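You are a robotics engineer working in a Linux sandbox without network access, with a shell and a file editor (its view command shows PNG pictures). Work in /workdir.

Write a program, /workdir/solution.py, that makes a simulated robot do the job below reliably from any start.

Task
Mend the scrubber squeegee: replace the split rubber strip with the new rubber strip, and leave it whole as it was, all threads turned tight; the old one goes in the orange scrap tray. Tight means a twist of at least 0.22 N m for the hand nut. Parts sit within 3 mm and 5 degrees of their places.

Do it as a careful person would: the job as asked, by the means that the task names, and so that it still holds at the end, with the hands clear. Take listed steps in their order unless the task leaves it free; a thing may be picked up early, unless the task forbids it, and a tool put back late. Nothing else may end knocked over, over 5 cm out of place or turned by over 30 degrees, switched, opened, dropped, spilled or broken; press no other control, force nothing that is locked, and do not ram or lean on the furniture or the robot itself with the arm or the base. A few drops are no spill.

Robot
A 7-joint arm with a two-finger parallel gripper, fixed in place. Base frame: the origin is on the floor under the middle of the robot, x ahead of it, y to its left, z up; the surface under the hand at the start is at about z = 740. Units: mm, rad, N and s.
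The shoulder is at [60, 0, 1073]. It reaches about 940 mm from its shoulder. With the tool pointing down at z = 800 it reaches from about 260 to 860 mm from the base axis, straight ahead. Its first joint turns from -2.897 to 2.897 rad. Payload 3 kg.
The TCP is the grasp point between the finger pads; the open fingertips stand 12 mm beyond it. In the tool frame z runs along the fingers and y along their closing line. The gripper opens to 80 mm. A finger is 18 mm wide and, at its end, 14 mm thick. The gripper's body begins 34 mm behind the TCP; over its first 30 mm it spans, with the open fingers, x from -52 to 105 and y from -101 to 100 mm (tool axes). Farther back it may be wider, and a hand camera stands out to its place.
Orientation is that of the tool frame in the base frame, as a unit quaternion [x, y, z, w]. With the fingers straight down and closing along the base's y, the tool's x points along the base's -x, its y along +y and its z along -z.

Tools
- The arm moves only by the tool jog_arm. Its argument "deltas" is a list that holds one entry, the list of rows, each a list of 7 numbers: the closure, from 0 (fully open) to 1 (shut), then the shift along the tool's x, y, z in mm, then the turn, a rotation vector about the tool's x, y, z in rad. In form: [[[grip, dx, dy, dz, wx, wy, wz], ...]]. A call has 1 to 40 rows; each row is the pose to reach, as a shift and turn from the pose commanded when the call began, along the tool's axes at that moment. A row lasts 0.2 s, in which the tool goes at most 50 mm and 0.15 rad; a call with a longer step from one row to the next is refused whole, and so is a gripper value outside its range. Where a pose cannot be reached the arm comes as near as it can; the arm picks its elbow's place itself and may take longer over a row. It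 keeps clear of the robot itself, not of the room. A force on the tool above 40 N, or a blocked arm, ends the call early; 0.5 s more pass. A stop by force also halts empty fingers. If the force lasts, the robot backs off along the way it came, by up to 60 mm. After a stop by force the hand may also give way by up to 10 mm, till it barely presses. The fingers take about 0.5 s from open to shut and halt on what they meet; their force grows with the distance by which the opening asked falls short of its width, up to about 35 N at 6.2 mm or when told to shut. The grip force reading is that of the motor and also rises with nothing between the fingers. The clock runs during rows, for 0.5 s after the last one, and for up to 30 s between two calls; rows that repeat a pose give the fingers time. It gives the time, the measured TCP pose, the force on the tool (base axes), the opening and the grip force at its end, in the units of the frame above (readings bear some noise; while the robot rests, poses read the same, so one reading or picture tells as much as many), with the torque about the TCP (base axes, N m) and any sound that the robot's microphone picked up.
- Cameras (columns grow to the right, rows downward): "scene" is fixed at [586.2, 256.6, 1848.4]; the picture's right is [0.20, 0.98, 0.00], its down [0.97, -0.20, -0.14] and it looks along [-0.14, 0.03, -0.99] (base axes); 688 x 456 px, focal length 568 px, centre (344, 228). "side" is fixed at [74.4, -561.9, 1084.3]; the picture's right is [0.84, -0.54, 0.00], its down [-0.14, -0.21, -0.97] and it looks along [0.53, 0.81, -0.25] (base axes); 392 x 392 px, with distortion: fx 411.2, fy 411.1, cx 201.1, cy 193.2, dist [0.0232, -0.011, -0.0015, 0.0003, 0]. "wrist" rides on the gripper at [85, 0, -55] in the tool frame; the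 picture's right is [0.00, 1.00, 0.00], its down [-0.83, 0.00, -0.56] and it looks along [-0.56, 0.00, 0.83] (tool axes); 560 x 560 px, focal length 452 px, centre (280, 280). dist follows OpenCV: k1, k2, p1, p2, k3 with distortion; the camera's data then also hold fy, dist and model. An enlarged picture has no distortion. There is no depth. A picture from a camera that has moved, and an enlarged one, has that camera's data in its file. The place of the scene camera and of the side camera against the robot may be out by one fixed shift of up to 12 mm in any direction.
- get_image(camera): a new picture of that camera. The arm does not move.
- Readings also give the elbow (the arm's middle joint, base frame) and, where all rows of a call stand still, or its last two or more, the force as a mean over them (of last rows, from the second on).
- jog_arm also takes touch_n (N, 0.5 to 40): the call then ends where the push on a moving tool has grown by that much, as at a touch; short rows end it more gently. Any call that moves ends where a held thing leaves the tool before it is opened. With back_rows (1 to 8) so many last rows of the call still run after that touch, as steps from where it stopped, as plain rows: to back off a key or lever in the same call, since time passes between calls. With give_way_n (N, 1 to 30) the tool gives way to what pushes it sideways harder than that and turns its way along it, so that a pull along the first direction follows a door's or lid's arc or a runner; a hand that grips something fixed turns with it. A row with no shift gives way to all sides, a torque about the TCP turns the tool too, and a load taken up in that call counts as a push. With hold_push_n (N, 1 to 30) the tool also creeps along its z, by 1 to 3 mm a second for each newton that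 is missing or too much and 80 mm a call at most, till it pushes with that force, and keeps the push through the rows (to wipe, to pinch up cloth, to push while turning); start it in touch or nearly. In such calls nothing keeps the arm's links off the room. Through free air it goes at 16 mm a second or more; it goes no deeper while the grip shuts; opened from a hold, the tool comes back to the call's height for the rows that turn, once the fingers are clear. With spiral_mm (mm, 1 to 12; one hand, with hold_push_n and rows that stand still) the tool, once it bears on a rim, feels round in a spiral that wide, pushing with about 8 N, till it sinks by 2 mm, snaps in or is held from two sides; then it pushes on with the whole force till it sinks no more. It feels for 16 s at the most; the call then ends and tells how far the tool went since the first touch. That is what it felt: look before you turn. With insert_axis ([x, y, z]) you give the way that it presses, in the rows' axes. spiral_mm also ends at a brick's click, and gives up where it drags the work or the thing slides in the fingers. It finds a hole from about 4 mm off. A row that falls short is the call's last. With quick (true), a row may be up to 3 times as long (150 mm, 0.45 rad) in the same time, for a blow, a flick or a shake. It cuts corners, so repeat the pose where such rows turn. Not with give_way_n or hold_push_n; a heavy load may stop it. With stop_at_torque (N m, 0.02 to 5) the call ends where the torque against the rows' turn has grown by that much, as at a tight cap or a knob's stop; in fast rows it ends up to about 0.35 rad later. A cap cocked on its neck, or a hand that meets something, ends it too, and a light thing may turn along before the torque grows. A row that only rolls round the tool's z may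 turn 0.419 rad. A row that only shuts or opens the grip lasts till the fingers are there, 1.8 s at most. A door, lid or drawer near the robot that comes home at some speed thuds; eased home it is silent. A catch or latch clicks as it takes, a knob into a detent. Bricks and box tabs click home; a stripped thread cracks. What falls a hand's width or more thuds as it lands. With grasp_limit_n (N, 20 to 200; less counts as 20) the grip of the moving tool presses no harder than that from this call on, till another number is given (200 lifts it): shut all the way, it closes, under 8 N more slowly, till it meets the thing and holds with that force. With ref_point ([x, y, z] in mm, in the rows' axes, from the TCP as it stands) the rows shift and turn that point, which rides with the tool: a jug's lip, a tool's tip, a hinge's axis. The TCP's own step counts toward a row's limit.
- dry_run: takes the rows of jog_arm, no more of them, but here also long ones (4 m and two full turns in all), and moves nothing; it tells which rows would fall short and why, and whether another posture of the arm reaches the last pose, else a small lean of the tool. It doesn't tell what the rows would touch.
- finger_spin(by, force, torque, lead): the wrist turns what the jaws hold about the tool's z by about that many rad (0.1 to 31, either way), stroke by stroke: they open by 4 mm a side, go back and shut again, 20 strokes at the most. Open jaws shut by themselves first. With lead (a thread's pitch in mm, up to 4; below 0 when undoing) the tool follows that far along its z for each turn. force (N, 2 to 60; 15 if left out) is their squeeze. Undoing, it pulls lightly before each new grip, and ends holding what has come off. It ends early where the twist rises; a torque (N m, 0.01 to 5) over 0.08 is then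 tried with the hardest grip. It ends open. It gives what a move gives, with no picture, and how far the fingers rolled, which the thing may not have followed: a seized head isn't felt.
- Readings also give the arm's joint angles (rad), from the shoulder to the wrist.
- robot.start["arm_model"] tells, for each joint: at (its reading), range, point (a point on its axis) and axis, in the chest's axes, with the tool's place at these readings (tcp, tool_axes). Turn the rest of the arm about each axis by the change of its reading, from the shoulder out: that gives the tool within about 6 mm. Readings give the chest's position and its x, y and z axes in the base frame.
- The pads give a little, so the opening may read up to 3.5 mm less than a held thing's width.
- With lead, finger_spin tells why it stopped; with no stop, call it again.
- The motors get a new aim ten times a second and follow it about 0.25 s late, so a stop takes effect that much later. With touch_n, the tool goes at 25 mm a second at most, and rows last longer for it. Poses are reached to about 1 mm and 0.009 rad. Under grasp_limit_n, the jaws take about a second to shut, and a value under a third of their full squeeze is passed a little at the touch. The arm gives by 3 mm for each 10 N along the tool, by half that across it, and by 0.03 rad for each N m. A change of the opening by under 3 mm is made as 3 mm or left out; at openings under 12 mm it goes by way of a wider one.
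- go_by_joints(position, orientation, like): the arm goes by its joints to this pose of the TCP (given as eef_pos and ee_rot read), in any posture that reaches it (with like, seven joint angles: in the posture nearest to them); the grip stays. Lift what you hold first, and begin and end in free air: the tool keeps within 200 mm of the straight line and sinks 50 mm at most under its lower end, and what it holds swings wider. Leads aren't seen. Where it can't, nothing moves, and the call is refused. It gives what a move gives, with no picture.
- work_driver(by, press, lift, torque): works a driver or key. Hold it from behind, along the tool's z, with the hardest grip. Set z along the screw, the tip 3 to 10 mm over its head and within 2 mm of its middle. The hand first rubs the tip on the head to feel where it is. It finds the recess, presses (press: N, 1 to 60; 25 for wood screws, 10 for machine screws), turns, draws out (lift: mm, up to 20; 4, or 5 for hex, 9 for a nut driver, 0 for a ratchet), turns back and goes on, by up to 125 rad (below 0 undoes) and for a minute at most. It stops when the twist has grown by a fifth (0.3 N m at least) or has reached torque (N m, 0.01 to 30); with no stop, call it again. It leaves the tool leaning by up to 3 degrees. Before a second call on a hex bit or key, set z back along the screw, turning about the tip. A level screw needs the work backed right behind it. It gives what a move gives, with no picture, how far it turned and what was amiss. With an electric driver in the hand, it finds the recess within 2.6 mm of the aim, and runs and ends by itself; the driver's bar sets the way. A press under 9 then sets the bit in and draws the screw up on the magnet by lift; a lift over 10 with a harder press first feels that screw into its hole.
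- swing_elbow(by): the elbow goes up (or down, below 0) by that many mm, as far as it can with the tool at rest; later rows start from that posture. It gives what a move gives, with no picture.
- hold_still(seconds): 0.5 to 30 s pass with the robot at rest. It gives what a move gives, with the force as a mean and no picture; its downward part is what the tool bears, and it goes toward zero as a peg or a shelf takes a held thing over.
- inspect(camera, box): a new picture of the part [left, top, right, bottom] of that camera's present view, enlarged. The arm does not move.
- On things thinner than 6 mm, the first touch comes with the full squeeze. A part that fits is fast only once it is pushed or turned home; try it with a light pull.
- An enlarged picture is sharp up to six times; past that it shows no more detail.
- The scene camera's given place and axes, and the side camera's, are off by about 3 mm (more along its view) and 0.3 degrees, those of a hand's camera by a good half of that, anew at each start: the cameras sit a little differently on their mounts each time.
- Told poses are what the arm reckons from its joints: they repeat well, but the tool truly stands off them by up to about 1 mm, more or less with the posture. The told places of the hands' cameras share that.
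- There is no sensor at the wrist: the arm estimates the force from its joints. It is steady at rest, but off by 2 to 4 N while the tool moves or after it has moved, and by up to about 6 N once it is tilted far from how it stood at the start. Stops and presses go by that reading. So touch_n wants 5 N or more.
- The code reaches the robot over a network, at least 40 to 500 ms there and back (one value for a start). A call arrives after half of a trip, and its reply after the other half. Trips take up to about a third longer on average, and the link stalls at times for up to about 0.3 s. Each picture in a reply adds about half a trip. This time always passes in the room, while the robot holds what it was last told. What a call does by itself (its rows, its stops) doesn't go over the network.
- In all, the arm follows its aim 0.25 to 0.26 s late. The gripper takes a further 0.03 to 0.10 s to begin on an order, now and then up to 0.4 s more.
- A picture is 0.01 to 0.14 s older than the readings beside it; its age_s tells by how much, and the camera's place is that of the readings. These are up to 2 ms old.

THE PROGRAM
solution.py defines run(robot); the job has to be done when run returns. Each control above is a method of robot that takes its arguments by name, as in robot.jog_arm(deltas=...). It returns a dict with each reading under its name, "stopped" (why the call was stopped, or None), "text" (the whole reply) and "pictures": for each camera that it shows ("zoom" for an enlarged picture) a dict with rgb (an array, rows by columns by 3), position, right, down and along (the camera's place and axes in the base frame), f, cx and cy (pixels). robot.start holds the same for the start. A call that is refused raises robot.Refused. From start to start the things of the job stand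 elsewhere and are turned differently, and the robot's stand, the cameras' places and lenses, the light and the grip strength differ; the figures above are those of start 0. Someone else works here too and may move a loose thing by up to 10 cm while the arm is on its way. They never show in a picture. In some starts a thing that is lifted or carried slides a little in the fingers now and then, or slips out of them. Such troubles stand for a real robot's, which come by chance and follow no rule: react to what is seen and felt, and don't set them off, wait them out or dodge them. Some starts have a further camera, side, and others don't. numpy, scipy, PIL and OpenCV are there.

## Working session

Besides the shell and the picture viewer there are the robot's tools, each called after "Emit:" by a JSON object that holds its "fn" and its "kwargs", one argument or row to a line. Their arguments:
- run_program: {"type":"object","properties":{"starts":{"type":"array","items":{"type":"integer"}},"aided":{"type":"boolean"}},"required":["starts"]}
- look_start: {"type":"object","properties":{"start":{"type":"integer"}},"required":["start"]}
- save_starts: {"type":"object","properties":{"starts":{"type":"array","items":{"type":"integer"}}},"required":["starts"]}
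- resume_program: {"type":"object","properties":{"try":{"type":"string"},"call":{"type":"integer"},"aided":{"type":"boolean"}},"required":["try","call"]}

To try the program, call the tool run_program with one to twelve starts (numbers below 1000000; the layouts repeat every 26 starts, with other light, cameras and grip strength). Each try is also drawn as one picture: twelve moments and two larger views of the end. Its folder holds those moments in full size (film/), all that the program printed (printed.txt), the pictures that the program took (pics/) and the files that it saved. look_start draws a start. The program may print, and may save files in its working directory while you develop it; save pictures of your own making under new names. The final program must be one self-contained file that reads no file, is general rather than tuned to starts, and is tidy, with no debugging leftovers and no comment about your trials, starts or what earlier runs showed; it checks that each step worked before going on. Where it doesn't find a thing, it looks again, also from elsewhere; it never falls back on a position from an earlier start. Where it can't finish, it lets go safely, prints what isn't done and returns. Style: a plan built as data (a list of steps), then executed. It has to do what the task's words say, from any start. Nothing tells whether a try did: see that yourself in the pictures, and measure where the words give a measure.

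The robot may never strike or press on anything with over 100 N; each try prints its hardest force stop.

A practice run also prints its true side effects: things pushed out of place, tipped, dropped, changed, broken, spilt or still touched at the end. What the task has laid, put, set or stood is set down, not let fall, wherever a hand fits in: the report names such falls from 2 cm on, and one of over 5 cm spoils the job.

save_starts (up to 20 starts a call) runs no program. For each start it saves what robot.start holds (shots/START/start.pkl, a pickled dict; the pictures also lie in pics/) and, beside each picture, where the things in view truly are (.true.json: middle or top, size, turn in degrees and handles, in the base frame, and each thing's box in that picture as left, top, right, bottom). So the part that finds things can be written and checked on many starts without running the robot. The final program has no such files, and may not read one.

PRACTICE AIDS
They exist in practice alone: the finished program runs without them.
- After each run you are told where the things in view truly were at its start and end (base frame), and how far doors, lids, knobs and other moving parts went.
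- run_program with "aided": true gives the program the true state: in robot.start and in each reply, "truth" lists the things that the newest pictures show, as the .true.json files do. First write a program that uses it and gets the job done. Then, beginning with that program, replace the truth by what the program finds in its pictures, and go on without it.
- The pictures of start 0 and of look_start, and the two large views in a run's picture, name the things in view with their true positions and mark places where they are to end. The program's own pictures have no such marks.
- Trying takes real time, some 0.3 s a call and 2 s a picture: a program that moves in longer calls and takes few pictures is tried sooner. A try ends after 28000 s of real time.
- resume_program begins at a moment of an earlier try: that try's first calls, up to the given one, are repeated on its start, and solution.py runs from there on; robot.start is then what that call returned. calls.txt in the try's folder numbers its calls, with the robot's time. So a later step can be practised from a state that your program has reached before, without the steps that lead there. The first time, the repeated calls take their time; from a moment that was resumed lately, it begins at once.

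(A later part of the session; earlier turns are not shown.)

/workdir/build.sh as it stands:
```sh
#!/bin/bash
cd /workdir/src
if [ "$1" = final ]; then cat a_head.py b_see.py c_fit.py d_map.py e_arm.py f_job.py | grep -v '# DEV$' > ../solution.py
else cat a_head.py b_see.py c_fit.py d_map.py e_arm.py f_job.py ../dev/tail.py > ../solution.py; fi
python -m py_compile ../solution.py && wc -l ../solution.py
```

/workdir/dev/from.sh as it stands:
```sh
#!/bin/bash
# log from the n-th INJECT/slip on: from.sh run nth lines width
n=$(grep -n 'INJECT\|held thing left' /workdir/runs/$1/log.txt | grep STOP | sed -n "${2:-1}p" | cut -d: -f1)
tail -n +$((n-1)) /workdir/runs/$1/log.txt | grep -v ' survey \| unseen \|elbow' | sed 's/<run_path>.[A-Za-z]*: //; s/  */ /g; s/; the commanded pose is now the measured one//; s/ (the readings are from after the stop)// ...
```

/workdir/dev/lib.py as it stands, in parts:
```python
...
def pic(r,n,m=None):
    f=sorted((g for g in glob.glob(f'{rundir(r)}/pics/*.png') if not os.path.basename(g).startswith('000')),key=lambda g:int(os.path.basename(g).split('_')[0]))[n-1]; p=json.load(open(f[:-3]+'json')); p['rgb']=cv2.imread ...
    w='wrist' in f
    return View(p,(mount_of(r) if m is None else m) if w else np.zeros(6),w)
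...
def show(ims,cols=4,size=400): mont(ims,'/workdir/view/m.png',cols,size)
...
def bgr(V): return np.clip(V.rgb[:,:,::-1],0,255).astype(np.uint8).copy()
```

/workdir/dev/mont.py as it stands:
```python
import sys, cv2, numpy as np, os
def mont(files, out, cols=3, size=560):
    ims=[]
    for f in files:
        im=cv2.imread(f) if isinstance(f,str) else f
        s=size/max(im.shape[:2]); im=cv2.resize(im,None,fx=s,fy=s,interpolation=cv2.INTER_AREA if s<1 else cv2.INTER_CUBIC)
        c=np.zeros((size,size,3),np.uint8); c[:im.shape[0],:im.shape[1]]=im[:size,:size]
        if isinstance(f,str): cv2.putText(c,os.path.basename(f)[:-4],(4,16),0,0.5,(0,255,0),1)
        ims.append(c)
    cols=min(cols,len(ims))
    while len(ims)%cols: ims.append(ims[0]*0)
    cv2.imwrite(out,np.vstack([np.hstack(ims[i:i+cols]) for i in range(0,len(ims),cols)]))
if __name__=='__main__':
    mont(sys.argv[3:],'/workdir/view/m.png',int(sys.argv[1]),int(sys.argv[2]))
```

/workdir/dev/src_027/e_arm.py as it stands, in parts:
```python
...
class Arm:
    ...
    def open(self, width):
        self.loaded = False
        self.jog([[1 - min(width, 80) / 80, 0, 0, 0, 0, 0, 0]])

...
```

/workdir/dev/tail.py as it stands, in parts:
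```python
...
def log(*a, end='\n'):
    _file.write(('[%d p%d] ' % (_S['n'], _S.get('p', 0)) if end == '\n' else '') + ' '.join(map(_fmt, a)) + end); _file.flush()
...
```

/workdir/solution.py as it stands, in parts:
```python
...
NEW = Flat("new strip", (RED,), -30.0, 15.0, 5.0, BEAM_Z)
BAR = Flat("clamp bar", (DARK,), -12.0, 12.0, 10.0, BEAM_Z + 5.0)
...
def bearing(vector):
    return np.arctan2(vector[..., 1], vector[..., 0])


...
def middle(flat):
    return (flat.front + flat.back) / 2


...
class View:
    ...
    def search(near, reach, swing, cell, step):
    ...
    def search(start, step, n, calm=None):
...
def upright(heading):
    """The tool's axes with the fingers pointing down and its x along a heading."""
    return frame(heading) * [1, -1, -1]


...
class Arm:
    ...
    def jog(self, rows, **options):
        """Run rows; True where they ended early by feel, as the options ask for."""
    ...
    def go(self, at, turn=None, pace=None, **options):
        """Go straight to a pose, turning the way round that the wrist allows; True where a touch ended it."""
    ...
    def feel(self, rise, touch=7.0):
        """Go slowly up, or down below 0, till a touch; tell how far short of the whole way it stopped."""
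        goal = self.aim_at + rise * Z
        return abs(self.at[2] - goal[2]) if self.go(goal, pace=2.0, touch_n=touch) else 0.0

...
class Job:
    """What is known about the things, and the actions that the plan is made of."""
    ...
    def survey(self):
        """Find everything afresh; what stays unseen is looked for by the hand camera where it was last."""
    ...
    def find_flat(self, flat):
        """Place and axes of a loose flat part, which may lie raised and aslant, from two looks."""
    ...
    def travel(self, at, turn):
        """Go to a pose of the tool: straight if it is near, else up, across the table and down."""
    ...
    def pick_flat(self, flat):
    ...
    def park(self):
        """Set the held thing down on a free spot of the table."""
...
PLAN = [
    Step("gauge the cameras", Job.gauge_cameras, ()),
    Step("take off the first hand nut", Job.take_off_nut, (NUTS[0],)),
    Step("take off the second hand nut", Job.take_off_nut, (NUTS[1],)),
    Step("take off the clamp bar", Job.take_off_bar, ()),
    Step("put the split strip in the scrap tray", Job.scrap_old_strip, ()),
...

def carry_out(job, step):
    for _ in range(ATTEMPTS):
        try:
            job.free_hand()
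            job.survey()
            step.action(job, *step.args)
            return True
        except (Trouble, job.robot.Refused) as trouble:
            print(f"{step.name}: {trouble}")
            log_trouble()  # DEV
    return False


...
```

```bash
cd /workdir; cat > /tmp/a.py <<'EOF'
exec(open('/workdir/dev/lib.py').read())
ims=[bgr(pic((32,s),n)) for s,n in ((27,58),(27,60),(34,35),(34,37),(34,44),(100,41),(100,42),(105,47),(105,50),(117,47),(117,48),(129,60))]
show(ims,4,400)
EOF
python /tmp/a.py; dev/from.sh 032_start105 2 12; dev/from.sh 032_start129 3 30
```

```text
[241 p50] TROUBLE stopped in row 2: the force on the tool passed its limit at 40 N < lay_on park set_down travel go jog
[243 p50] STOP INJECT [696.1 48.4 839.9] [ 0. 1.3 -0.3]
[243 p50] KEY heard thud
[243 p50] T in hand new rubber strip [ 46.02 -24.16 97.9 0. ]
[244 p50] T new rubber strip [743. 26. 742. -41. 0.]
[252 p51] STOP stopped in row 8: the force on the tool passed its limit at 40 N [771.2 -16.6 910.5] [-0.1 2.2 -0.1]
[252 p51] TROUBLE stopped in row 8: the force on the tool passed its limit at 40 N < lay_on find_flat look_from travel go jog
[259 p52] STOP stopped in row 8: the force on the tool passed its limit at 40 N [779. -24.6 906.1] [-3.7 -0.5 0.1]
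[259 p52] TROUBLE stopped in row 8: the force on the tool passed its limit at 40 N < lay_on find_flat look_from travel go jog
[266 p53] STOP stopped in row 8: the force on the tool passed its limit at 47 N [786.4 -31.3 906. ] [-1.3 0.2 -1. ]
[266 p53] TROUBLE stopped in row 8: the force on the tool passed its limit at 47 N < lay_on find_flat look_from travel go jog
[273 p54] STOP stopped in row 8: the force on the tool passed its limit at 40 N [776.2 -21.5 908.1] [-2.4 0.5 1.6]
[324 p75] held clamp bar [-40.88 -0.15 3.84] [0.13 0.34 0.19]
[325 p75] STOP INJECT [108.3 432.7 821.5] [ 1.2 -2.3 -0.6]
[325 p75] T in hand clamp bar [-40.28 -0.84 76.57 0. ]
[325 p75] TROUBLE the part slipped out of the fingers < lay_on find_studs travel go jog
[334 p77] near clamp bar [ 83.66 462.78 750. ] -52.49 1.00
[334 p77] rough [ 83.55 462.69 748.31] [-52.18 0.4 ] [91 91 88 91]
[334 p77] grip cost 0.00
[336 p78] flat [ 83.28 463.9 748.9 ] [-52.14 0.17] [73 73 73 73]
[338 p79] near clamp bar [ 83.1 462.5 748.9] -52.14 1.00
[338 p79] grip cost 0.00
[340 p79] T clamp bar [ 53. 502. 745. -52. 0.]
[341 p80] TROUBLE the hole of the clamp bar is not where it should be < lay_on pick_flat find_flat see_hole
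[342 p80] T clamp bar [ 38. 520. 745. -52. 0.]
[348 p82] near clamp bar [ 37.93 517.33 748.9 ] -52.14 1.00
[348 p82] grip cost 0.00
[351 p83] flat [ 37.93 518.9 749.14] [-52.16 0.15] [51 51 51 51]
[351 p83] grip cost 0.00
[354 p83] TROUBLE the fingers came down on something < lay_on pick_flat lower_onto
[361 p85] near clamp bar [ 37.72 517.52 749.14] -52.16 1.00
[361 p85] grip cost 0.00
[364 p86] flat [ 37.98 518.48 748.5 ] [-52.14 0.35] [52 52 52 52]
[364 p86] grip cost 20.00
[369 p86] T in hand clamp bar [-60.2 -0.37 9.01 0. ]
[370 p87] held clamp bar [-60.91 -0.07 5.18] [-0.14 0.51 -0. ]
[375 p89] studs [[136.39 553.28 802. ] [259.66 395.89 802. ]] 199.91
[377 p90] held clamp bar [-60.87 -0.15 4.84] [-0.3 0.37 0.03]
[377 p90] miss 1.55 [[-0.24 -1.53 20.44] [ 0.35 -1.07 19.84]] 0.21
[379 p91] held clamp bar [-60.67 -0.15 4.81] [-0.29 0.36 0.03]
[379 p91] miss 1.14 [[ 0.49 -0.86 0.97] [ 1.06 -0.41 0.28]] 0.21
[381 p92] held clamp bar [-60.64 -0.24 4.4 ] [-0.3 0.19 0.07]
```

View /workdir/view/m.png

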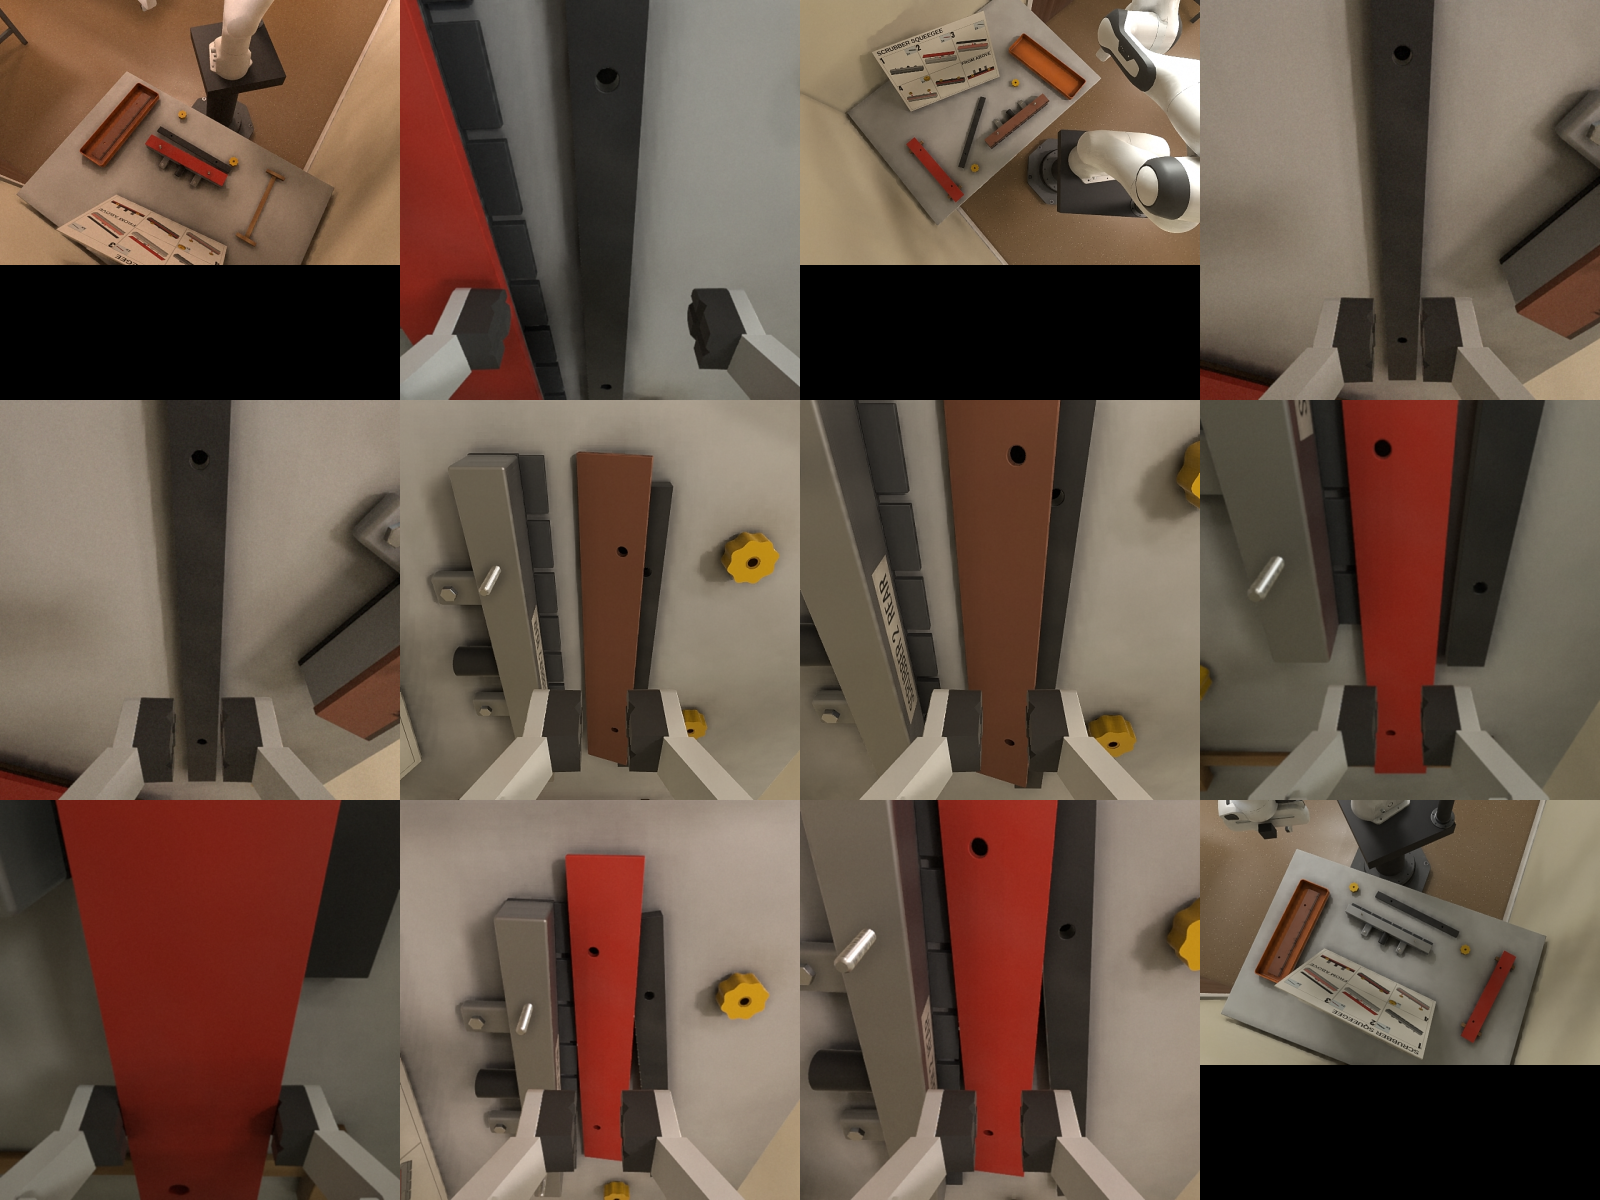

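```bash
cd /workdir; for d in runs/0*_start*; do [ -f $d/log.txt ] || continue; grep -q "^INJECT, SEED = 0.0\|^INJECT, SEED = 0," $d/solution.py 2>/dev/null || ! grep -q INJECT $d/solution.py || continue; echo $d; done > /tmp/clean.txt; wc -l < /tmp/clean.txt; cut -d/ -f2 /tmp/clean.txt | cut -c1-3 | uniq -c | tr '\n' ' '; echo; for d in $(cat /tmp/clean.txt); do grep -B1 -H 'slipped' $d/log.txt | grep -v '^--' | sed 's/<run_path>.[A-Za-z]*: //; s/  */ /g; s/; the commanded pose is now the measured one//; s/carry_out //; s/ match \[.*//; s/runs.//; s/.log.txt//; s/TROUBLE the part slipped out of the fingers//' | cut -c1-150; done | head -60; grep -h 'held ' $(sed 's/$/\/log.txt/' /tmp/clean.txt) | grep -v STOP | awk '{print}' | python3 -c "
import sys,re
n=0
for l in sys.stdin:
    m=re.search(r'held (.*?) \[(.*?)\] \[(.*?)\]',l)
    if not m: continue
    o=list(map(float,m[2].split())); r=list(map(float,m[3].split()))
    z0={'clamp bar':2.7}.get(m[1],-1 if 'strip' in m[1] else -4)
    if abs(o[2]-z0)>3 or max(map(abs,r))>2: print(l.strip()[:110])
" | head -40
```

```text
44
      1 015       4 016       8 017       6 020       5 021       8 026      12 027 
016_start0-[75 p18] T in hand hand nut [-0.8 0.17 86.1 0. ]
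016_start0:[75 p18]  < free_hand go jog
016_start3-[149 p29] STOP stopped in row 5: the held thing left the tool [172.3 591.3 839.6] [0.2 1.6 0.4]
016_start3:[149 p29]  < take_off_bar park set_down travel go jog
016_start3-[170 p34] STOP stopped in row 6: the held thing left the tool [296.1 544.4 839.9] [-0.8 0.1 0. ]
016_start3:[170 p34]  < scrap_old_strip travel go jog
017_start3-[178 p36] T in hand split rubber strip [-58.8 -17.39 77. 6. ]
017_start3:[178 p36]  < scrap_old_strip travel go jog
020_start3-[211 p43] T in hand new rubber strip [-33.41 -3.23 83.15 0. ]
020_start3:[211 p43]  < lay_on find_studs travel go jog
020_start6-[216 p43] T in hand new rubber strip [-36.46 3.43 84.6 0. ]
020_start6:[216 p43]  < lay_on find_studs travel go jog
026_start19-[131 p26] T in hand hand nut [-9.72 2.31 90.83 0. ]
026_start19:[131 p26]  < take_off_nut park set_down travel go jog
027_start26-[159 p30] STOP stopped in row 16: the held thing left the tool [523. 192.8 823.7] [-0.7 -0.3 -1.5]
027_start26:[159 p30]  < take_off_bar pick_flat take feel go jog
027_start28-[102 p22] STOP stopped in row 11: the held thing left the tool [374.7 172.1 769.3] [1.1 0.7 1.1]
027_start28:[102 p22]  < take_off_nut park set_down feel go jog
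027_start29-[209 p42] STOP stopped in row 14: the held thing left the tool [-19.1 773.4 782.9] [ 0.7 0.1 -0.7]
027_start29:[209 p42]  < lay_on pick_flat take feel go jog
027_start30-[253 p55] STOP stopped in row 3: the held thing left the tool [336.8 318.3 836.4] [-1. 0.3 1.2]
027_start30:[253 p55]  < lay_on find_studs travel go jog
027_start30-[270 p59] held clamp bar [-38.79 0.24 3.16] [-0.11 -0.07 -0.22]
027_start30:[271 p59]  < lay_on find_studs travel go jog
027_start36-[180 p35] STOP stopped in row 15: the held thing left the tool [221.7 601.7 807.5] [-0.2 0.3 -3.1]
027_start36:[180 p35]  < scrap_old_strip pick_flat take feel go jog
027_start36-[427 p81] STOP stopped in row 12: the held thing left the tool [ 12.3 612.7 774.5] [ 0.3 -1.3 -2.8]
027_start36:[427 p81]  < screw_on_nut take feel go jog
027_start37-[286 p66] STOP stopped in row 18: the held thing left the tool [409.7 107.9 840.1] [-0.9 0.2 1.8]
027_start37:[286 p66]  < screw_on_nut set_on_stud look_from travel go jog
[159 354]   held split strip [-40.24 -7.74 4.56] [ 0.1 -0.04 -0.28]
[187 402]   held new strip [-39.52 -7.68 5.4 ] [ 0.1 -0.03 0.21]
[216 464]   held new strip [-38.99 -7.53 7.82] [ 0.1 0.05 -0.03]
[71 p17]   held first hand nut [-1.45 -0.06 -0.9 ] [-0.1 -0.21 -0. ]
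[173 p35]   held split strip [-40.41 -7.69 4.62] [ 0.12 -0.45 -0.2 ]
[182 p37]   held split strip [-40.65 -7.82 5.2 ] [ 0.17 -0.31 -0.24]
[172 p34]   held split strip [-40.83 -7.71 6.34] [0.03 0.12 0.05]
[170 p34]   held split strip [-40.63 -7.93 5. ] [-0.03 -0.23 0.17]
[179 p36]   held split strip [-40.86 -8.11 5.75] [-0.12 -0.07 0.14]
[201 p41]   held new strip [-40.75 -7.64 5.89] [-0.39 -0.06 -0.19]
[208 p44]   held new strip [-40.7 -7.77 5.7 ] [-0.57 -0.19 -0.17]
[210 p45]   held new strip [-40.69 -7.77 5.71] [-0.55 -0.17 -0.16]
[212 p46]   held new strip [-40.64 -7.77 5.69] [-0.55 -0.18 -0.17]
[214 p47]   held new strip [-40.67 -7.77 5.69] [-0.55 -0.18 -0.17]
[125 p24]   held second hand nut [-0.08 -0.08 -0.3 ] [ 0.08 -0.22 0. ]
[128 p25]   held second hand nut [ 0.01 -0.09 -0.3 ] [ 0.08 -0.22 0. ]
[168 p34]   held split strip [-39.85 -7.77 4.05] [ 0.13 -0.33 -0.19]
[256 p60]   held clamp bar [-39.82 0.05 5.03] [-0.06 2.02 -0.23]
[305 p73]   held clamp bar [-38.43 6.4 30.95] [ 0.38 13.42 -2.99]
[211 p43]   held new strip [-79.74 -8.24 13.52] [ 0.23 10.23 0.39]
[216 p44]   held new strip [-79.78 -8.24 13.52] [ 0.27 10.23 0.38]
[237 p48]   held new strip [-39.17 -7.66 7.96] [ 0.02 0.03 -0.02]
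[244 p50]   held new strip [-39.21 -7.66 7.96] [ 0. 0.03 -0.02]
[264 p54]   held new strip [-39.02 -7.69 7.67] [0.09 0.22 0.03]
[271 p56]   held new strip [-39.02 -7.66 7.23] [ 0.33 -0.07 0.04]
[291 p60]   held new strip [-39.28 -7.74 8.03] [-0.15 0.26 0.09]
[298 p62]   held new strip [-39.28 -7.74 8.03] [-0.34 0.26 0.09]
[318 p66]   held new strip [-39.64 -7.6 8.19] [-0.18 -0.03 -0.1 ]
[325 p68]   held new strip [-39.64 -7.59 8.21] [-0.1 -0.02 -0.11]
[345 p72]   held new strip [-39.72 -7.49 7.96] [-0.18 0.14 -0.26]
[352 p74]   held new strip [-39.68 -7.53 8.07] [ 0. 0.25 -0.22]
[372 p78]   held new strip [-39.41 -7.83 8.01] [-0.01 0.13 0.25]
[379 p80]   held new strip [-39.41 -7.84 8.02] [-0.15 0.13 0.26]
[399 p84]   held new strip [-39.29 -7.84 8.29] [0.12 0.14 0.26]
[406 p86]   held new strip [-39.29 -7.83 8.27] [0.03 0.13 0.25]
[426 p90]   held new strip [-39.72 -7.59 8.11] [ 0.11 0.19 -0.14]
[433 p92]   held new strip [-39.72 -7.59 8.1 ] [-0.2 0.17 -0.15]
[185 p38]   held split strip [-40.7 -7.92 2.96] [-0.12 3.36 0.01]
[161 p32]   held clamp bar [-39.82 -0.06 5.87] [-0.09 2.28 -0.22]
[217 p43]   held new strip [-88.63 -8.5 14.92] [ 0.05 10.08 0.5 ]
```

```bash
cd /workdir; sed -i 's/^INJECT, SEED, MAXDROPS = .*/INJECT, SEED, MAXDROPS = {}, 0, 5/' dev/tail.py; ./build.sh; cat >> solution.py <<'EOF'

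def _run(robot):
    job = Job(robot); arm = job.arm
    for step in PLAN[:4]:
        carry_out(job, step)
    def tr(name):
        r = job.robot.get_image(camera="wrist")
        return [(t.get('centre'), t['yaw']) for t in r['truth'] if name in t['name']]
    def drag(flat, name, turn, push, way):
        at, axes_ = job.find_flat(flat)
        mid = at + middle(flat) * axes_[:, 1]
        arm.jog([[1, 0, 0, 0, 0, 0, 0]])
        job.travel(mid + 45 * Z, upright(bearing(axes_[:, 0]) + turn))
        arm.feel(-45, touch=6)
        log('touch', arm.at - mid, tr(name))
        d = (way * axes_[:, 1]) @ arm.aim_axes
        arm.jog([[1, 0, 0, 0, 0, 0, 0]] * 3 + [[1, *(d * k / 8), 0, 0, 0] for k in range(1, 9)], hold_push_n=push)
        log('dragged', turn, push, way * axes_[:, 1], arm.at - mid, arm.reading['contact_force'], tr(name))
        arm.go(arm.aim_at + 40 * Z)
        job.loose[flat] = job.loose[flat]._replace(at=job.loose[flat].at + way * axes_[:, 1] / 2)
    drag(BAR, 'bar', 0, 5, -25)
    drag(BAR, 'bar', 0, 10, 25)
    job.survey()
    job.pick_flat(NEW); job.park()
    drag(NEW, 'new', 0, 5, -25)
    drag(NEW, 'new', 0, 10, 25)
    drag(NEW, 'new', 0, 16, -25)
EOF
```

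```text
1446 ../solution.py
```

Emit:
{"fn": "run_program", "kwargs": {
  "starts": [0],
  "aided": true
}}

```text
start 0: the program crashed; ended at 378 s after 174 calls; force stops 0; side effects: clamp bar is still touched; picture: runs/033_start0/film.png
truly, at the start (base frame, mm): scrubber squeegee middle [533.0, 234.0, 771.0], turned -86.0 degrees; new rubber strip middle [486.0, 626.0, 756.0], turned -177.0 degrees; clamp bar middle [519.0, 233.0, 786.0], turned -86.0 degrees; hand nut middle [512.0, 332.0, 799.0], turned -86.0 degrees; hand nut middle [526.0, 133.0, 799.0], turned -86.0 degrees; split rubber strip middle [511.0, 232.0, 778.0], turned -86.0 degrees; orange scrap tray top [524.0, -58.0, 744.0], turned -96.0 degrees
truly, at the end (base frame, mm): scrubber squeegee middle [533.0, 235.0, 771.0], turned -86.0 degrees; new rubber strip middle [486.0, 626.0, 756.0], turned -177.0 degrees; clamp bar middle [412.0, 241.0, 745.0], turned -86.0 degrees; hand nut middle [441.0, 444.0, 748.0], turned -77.0 degrees; hand nut middle [359.0, 114.0, 748.0], turned 163.0 degrees; split rubber strip middle [512.0, 234.0, 778.0], turned -86.0 degrees; orange scrap tray top [524.0, -58.0, 744.0], turned -96.0 degrees; scrap tray middle [524.0, -58.0, 755.0], turned -96.0 degrees; squeegee leaflet middle [763.0, 353.0, 873.0], turned -94.0 degrees; strip rest middle [486.0, 626.0, 747.0], turned -177.0 degrees
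Traceback (most recent call last):
  File "solution.py", line 1444, in run
    try: _run(_Proxy(robot))
         ~~~~^^^^^^^^^^^^^^^
  File "solution.py", line 1467, in _run
    drag(BAR, 'bar', 0, 5, -25)
    ~~~~^^^^^^^^^^^^^^^^^^^^^^^
  File "solution.py", line 1461, in drag
    log('touch', arm.at - mid, tr(name))
    ~~~^^^^^^^^^^^^^^^^^^^^^^^^^^^^^^^^^
  File "solution.py", line 1389, in log
    _file.write(('[%d p%d] ' % (_S['n'], _S.get('p', 0)) if end == '\n' else '') + ' '.join(map(_fmt, a)) + end); _file.flush()
                                                                                   ~~~~~~~~^^^^^^^^^^^^^^
  File "solution.py", line 1386, in _fmt
    if isinstance(a, (list, np.ndarray)): return ' '.join(str(np.array(a)).split())
                                                              ~~~~~~~~^^^
ValueError: setting an array element with a sequence. The requested array has an inhomogeneous shape after 2 dimensions. The detected shape was (1, 2) + inhomogeneous part.
```

```bash
cd /workdir; d=$(ls -d runs/*_start0 | tail -1); echo $d; grep 'touch\|dragged\|TROUBLE\|Error\|park' $d/log.txt | cut -c1-220
```

```text
runs/033_start0
[73 p18]   park [358.54 113.52 755. ] -175.94 169.03
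[133 p26]   park [441.82 443.52 755. ] -195.26 155.78
[156 p31]   park [413.75 201.36 755. ] -85.87 109.11
    log('touch', arm.at - mid, tr(name))
ValueError: setting an array element with a sequence. The requested array has an inhomogeneous shape after 2 dimensions. The detected shape was (1, 2) + inhomogeneous part.
```

```bash
cd /workdir; ls; wc -l src/*.py; cat build.sh; cat dev/tail.py; tail -60 solution.py
```

```text
__pycache__
build.sh
dev
pics
runs
shots
solution.py
src
start0
view
   98 src/a_head.py
  132 src/b_see.py
  168 src/c_fit.py
  143 src/d_map.py
  132 src/e_arm.py
  703 src/f_job.py
 1376 total
#!/bin/bash
cd /workdir/src
if [ "$1" = final ]; then cat a_head.py b_see.py c_fit.py d_map.py e_arm.py f_job.py | grep -v '# DEV$' > ../solution.py
else cat a_head.py b_see.py c_fit.py d_map.py e_arm.py f_job.py ../dev/tail.py > ../solution.py; fi
python -m py_compile ../solution.py && wc -l ../solution.py


# DEV tail
import traceback, builtins
np.set_printoptions(precision=2, suppress=True, linewidth=220)
_S = dict(n=0, t=0.0, seen={}, job=None)
_file = open('log.txt', 'w')
def _fmt(a):
    if isinstance(a, (float, np.floating)): return '%.2f' % a
    if isinstance(a, (list, np.ndarray)): return ' '.join(str(np.array(a)).split())
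    return str(a)
def log(*a, end='\n'):
    _file.write(('[%d p%d] ' % (_S['n'], _S.get('p', 0)) if end == '\n' else '') + ' '.join(map(_fmt, a)) + end); _file.flush()
def log_trouble():
    tb = traceback.format_exc().strip().split('\n')
    log('TROUBLE', tb[-1][:200], '<', ' '.join(l.split(', in ')[-1] for l in tb if l.strip().startswith('File')), 'match', np.array(getattr(match, 'last', 0)))
class _Proxy:
    def __init__(self, robot): self._r = robot; self.start = robot.start; self.Refused = robot.Refused
    def __getattr__(self, name):
        def call(**kw):
            job = _S['job']; inject = False
            if INJECT and name == 'jog_arm' and job and job.hold and job.arm.loaded and 'hold_push_n' not in kw and _S.get('drops', 0) < MAXDROPS:
                rows = kw['deltas'][0]; thing = job.hold.thing; rng = _S['rng']
                if _S.get('lift') is not thing:
                    _S['lift'] = thing; far = FAR[thing.name.split()[-1]]
                    _S['left'] = (rng.uniform(20, 45) if rng.random() < 0.3 else rng.uniform(45, far)) if rng.random() < INJECT.get(thing.name.split()[-1], 0) else 1e9
                way = np.cumsum(np.linalg.norm(np.diff(np.vstack([np.zeros(3), np.array(rows)[:, 1:4]]), axis=0), axis=1))
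                if _S['left'] <= way[-1]:
                    k = int(np.argmax(way >= _S['left'])); w = job.arm.width; inject = True; _S['drops'] = _S.get('drops', 0) + 1
                    tail = (rows + rows[-1:] * 3)[k:k + 2]
                    kw = dict(deltas=[(rows[:k] + [[1 - (w + 14) / 80] + r[1:] for r in tail + tail[-1:] * 2] + [[1] + tail[-1][1:]] * 4)[-40:]])
                _S['left'] -= way[-1]
            if job and not job.hold: _S['lift'] = None
            r = getattr(self._r, name)(**kw); _S['n'] += 1; _S['t'] = r.get('clock', _S['t'])
            if inject: r['stopped'] = 'INJECT'
            if r.get('stopped') and 'as much as was asked' not in r['stopped']: log('STOP', r['stopped'][:200], r.get('eef_pos'), r.get('contact_force'))
            for k in r:
                if k.startswith('out of reach') or 'sound' in k or 'heard' in k: log('KEY', k[:150], str(r[k])[:150])
            if 'pictures' in r and r['pictures']: _S['p'] = _S.get('p', 0) + 1
            if 'elbow' in r:
                e = (np.array(r['elbow']) - SHOULDER) @ frame(bearing(np.array(r['eef_pos']) - SHOULDER))
                if abs(e[1]) > _S.get('e', 100) + 25: _S['e'] = abs(e[1]); log('    elbow', e, np.array(r['joint angles']))
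            job = _S['job']; held = job.hold.thing.name.split()[-1] if job and job.hold else None
            names = {}
            for t in r.get('truth') or []:
                names.setdefault(t['name'], []).append(np.r_[t.get('centre', t.get('top')), t['yaw'], t.get('tilt', 0)])
            for nm, ps in names.items():
                old = _S['seen'].setdefault(nm, [])
                for p in ps:
                    if held and job.arm.loaded and held in nm and np.linalg.norm(p[:2] - r.get('eef_pos', job.arm.at)[:2]) < (60 if held == 'nut' else 400) and job.hold.thing.name.split()[0] in nm + ' first second':
                        if 'eef_pos' in r:
                            R = Rotation.from_quat(r['ee_rot']).as_matrix(); q = np.r_[(p[:3] - r['eef_pos']) @ R, p[4]]
                            if _S.get('q') is None or _S['q'][0] != nm or np.abs(q - _S['q'][1]).max() > 2.2: log('    T in hand', nm, q); _S['q'] = (nm, q)
                        continue
                    d = [np.linalg.norm(p[:3] - o[:3]) + (0 if 'nut' in nm else 2 * abs((p[3] - o[3] + 90) % 180 - 90)) + abs(p[4] - o[4]) for o in old]
                    if not d or min(d) > 4.5:
                        (log('    T', nm, p) if old and not ('nut' in nm and 800 < p[2] < 806) else None); old.append(p)
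                        if 'nut' not in nm: del old[:-1]
            return r
        return call
_run, _init = run, Job.__init__
def _i(self, robot): _init(self, robot); _S['job'] = self
Job.__init__ = _i
INJECT, SEED, MAXDROPS = {}, 0, 5
FAR = dict(bar=450, strip=650, nut=450)
def run(robot):
    _S['rng'] = np.random.default_rng(int(abs(robot.start['pictures']['scene']['position'][0]) * 1000) + SEED)
    try: _run(_Proxy(robot))
    except Exception: log(traceback.format_exc()); raise
    log('END')
                if k.startswith('out of reach') or 'sound' in k or 'heard' in k: log('KEY', k[:150], str(r[k])[:150])
            if 'pictures' in r and r['pictures']: _S['p'] = _S.get('p', 0) + 1
            if 'elbow' in r:
                e = (np.array(r['elbow']) - SHOULDER) @ frame(bearing(np.array(r['eef_pos']) - SHOULDER))
                if abs(e[1]) > _S.get('e', 100) + 25: _S['e'] = abs(e[1]); log('    elbow', e, np.array(r['joint angles']))
            job = _S['job']; held = job.hold.thing.name.split()[-1] if job and job.hold else None
            names = {}
            for t in r.get('truth') or []:
                names.setdefault(t['name'], []).append(np.r_[t.get('centre', t.get('top')), t['yaw'], t.get('tilt', 0)])
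            for nm, ps in names.items():
                old = _S['seen'].setdefault(nm, [])
                for p in ps:
                    if held and job.arm.loaded and held in nm and np.linalg.norm(p[:2] - r.get('eef_pos', job.arm.at)[:2]) < (60 if held == 'nut' else 400) and job.hold.thing.name.split()[0] in nm + ' first second':
                        if 'eef_pos' in r:
                            R = Rotation.from_quat(r['ee_rot']).as_matrix(); q = np.r_[(p[:3] - r['eef_pos']) @ R, p[4]]
                            if _S.get('q') is None or _S['q'][0] != nm or np.abs(q - _S['q'][1]).max() > 2.2: log('    T in hand', nm, q); _S['q'] = (nm, q)
                        continue
                    d = [np.linalg.norm(p[:3] - o[:3]) + (0 if 'nut' in nm else 2 * abs((p[3] - o[3] + 90) % 180 - 90)) + abs(p[4] - o[4]) for o in old]
                    if not d or min(d) > 4.5:
                        (log('    T', nm, p) if old and not ('nut' in nm and 800 < p[2] < 806) else None); old.append(p)
                        if 'nut' not in nm: del old[:-1]
            return r
        return call
_run, _init = run, Job.__init__
def _i(self, robot): _init(self, robot); _S['job'] = self
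Job.__init__ = _i
INJECT, SEED, MAXDROPS = {}, 0, 5
FAR = dict(bar=450, strip=650, nut=450)
def run(robot):
    _S['rng'] = np.random.default_rng(int(abs(robot.start['pictures']['scene']['position'][0]) * 1000) + SEED)
    try: _run(_Proxy(robot))
    except Exception: log(traceback.format_exc()); raise
    log('END')

def _run(robot):
    job = Job(robot); arm = job.arm
    for step in PLAN[:4]:
        carry_out(job, step)
    def tr(name):
        r = job.robot.get_image(camera="wrist")
        return [(t.get('centre'), t['yaw']) for t in r['truth'] if name in t['name']]
    def drag(flat, name, turn, push, way):
        at, axes_ = job.find_flat(flat)
        mid = at + middle(flat) * axes_[:, 1]
        arm.jog([[1, 0, 0, 0, 0, 0, 0]])
        job.travel(mid + 45 * Z, upright(bearing(axes_[:, 0]) + turn))
        arm.feel(-45, touch=6)
        log('touch', arm.at - mid, tr(name))
        d = (way * axes_[:, 1]) @ arm.aim_axes
        arm.jog([[1, 0, 0, 0, 0, 0, 0]] * 3 + [[1, *(d * k / 8), 0, 0, 0] for k in range(1, 9)], hold_push_n=push)
        log('dragged', turn, push, way * axes_[:, 1], arm.at - mid, arm.reading['contact_force'], tr(name))
        arm.go(arm.aim_at + 40 * Z)
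        job.loose[flat] = job.loose[flat]._replace(at=job.loose[flat].at + way * axes_[:, 1] / 2)
    drag(BAR, 'bar', 0, 5, -25)
    drag(BAR, 'bar', 0, 10, 25)
    job.survey()
    job.pick_flat(NEW); job.park()
    drag(NEW, 'new', 0, 5, -25)
    drag(NEW, 'new', 0, 10, 25)
    drag(NEW, 'new', 0, 16, -25)
```

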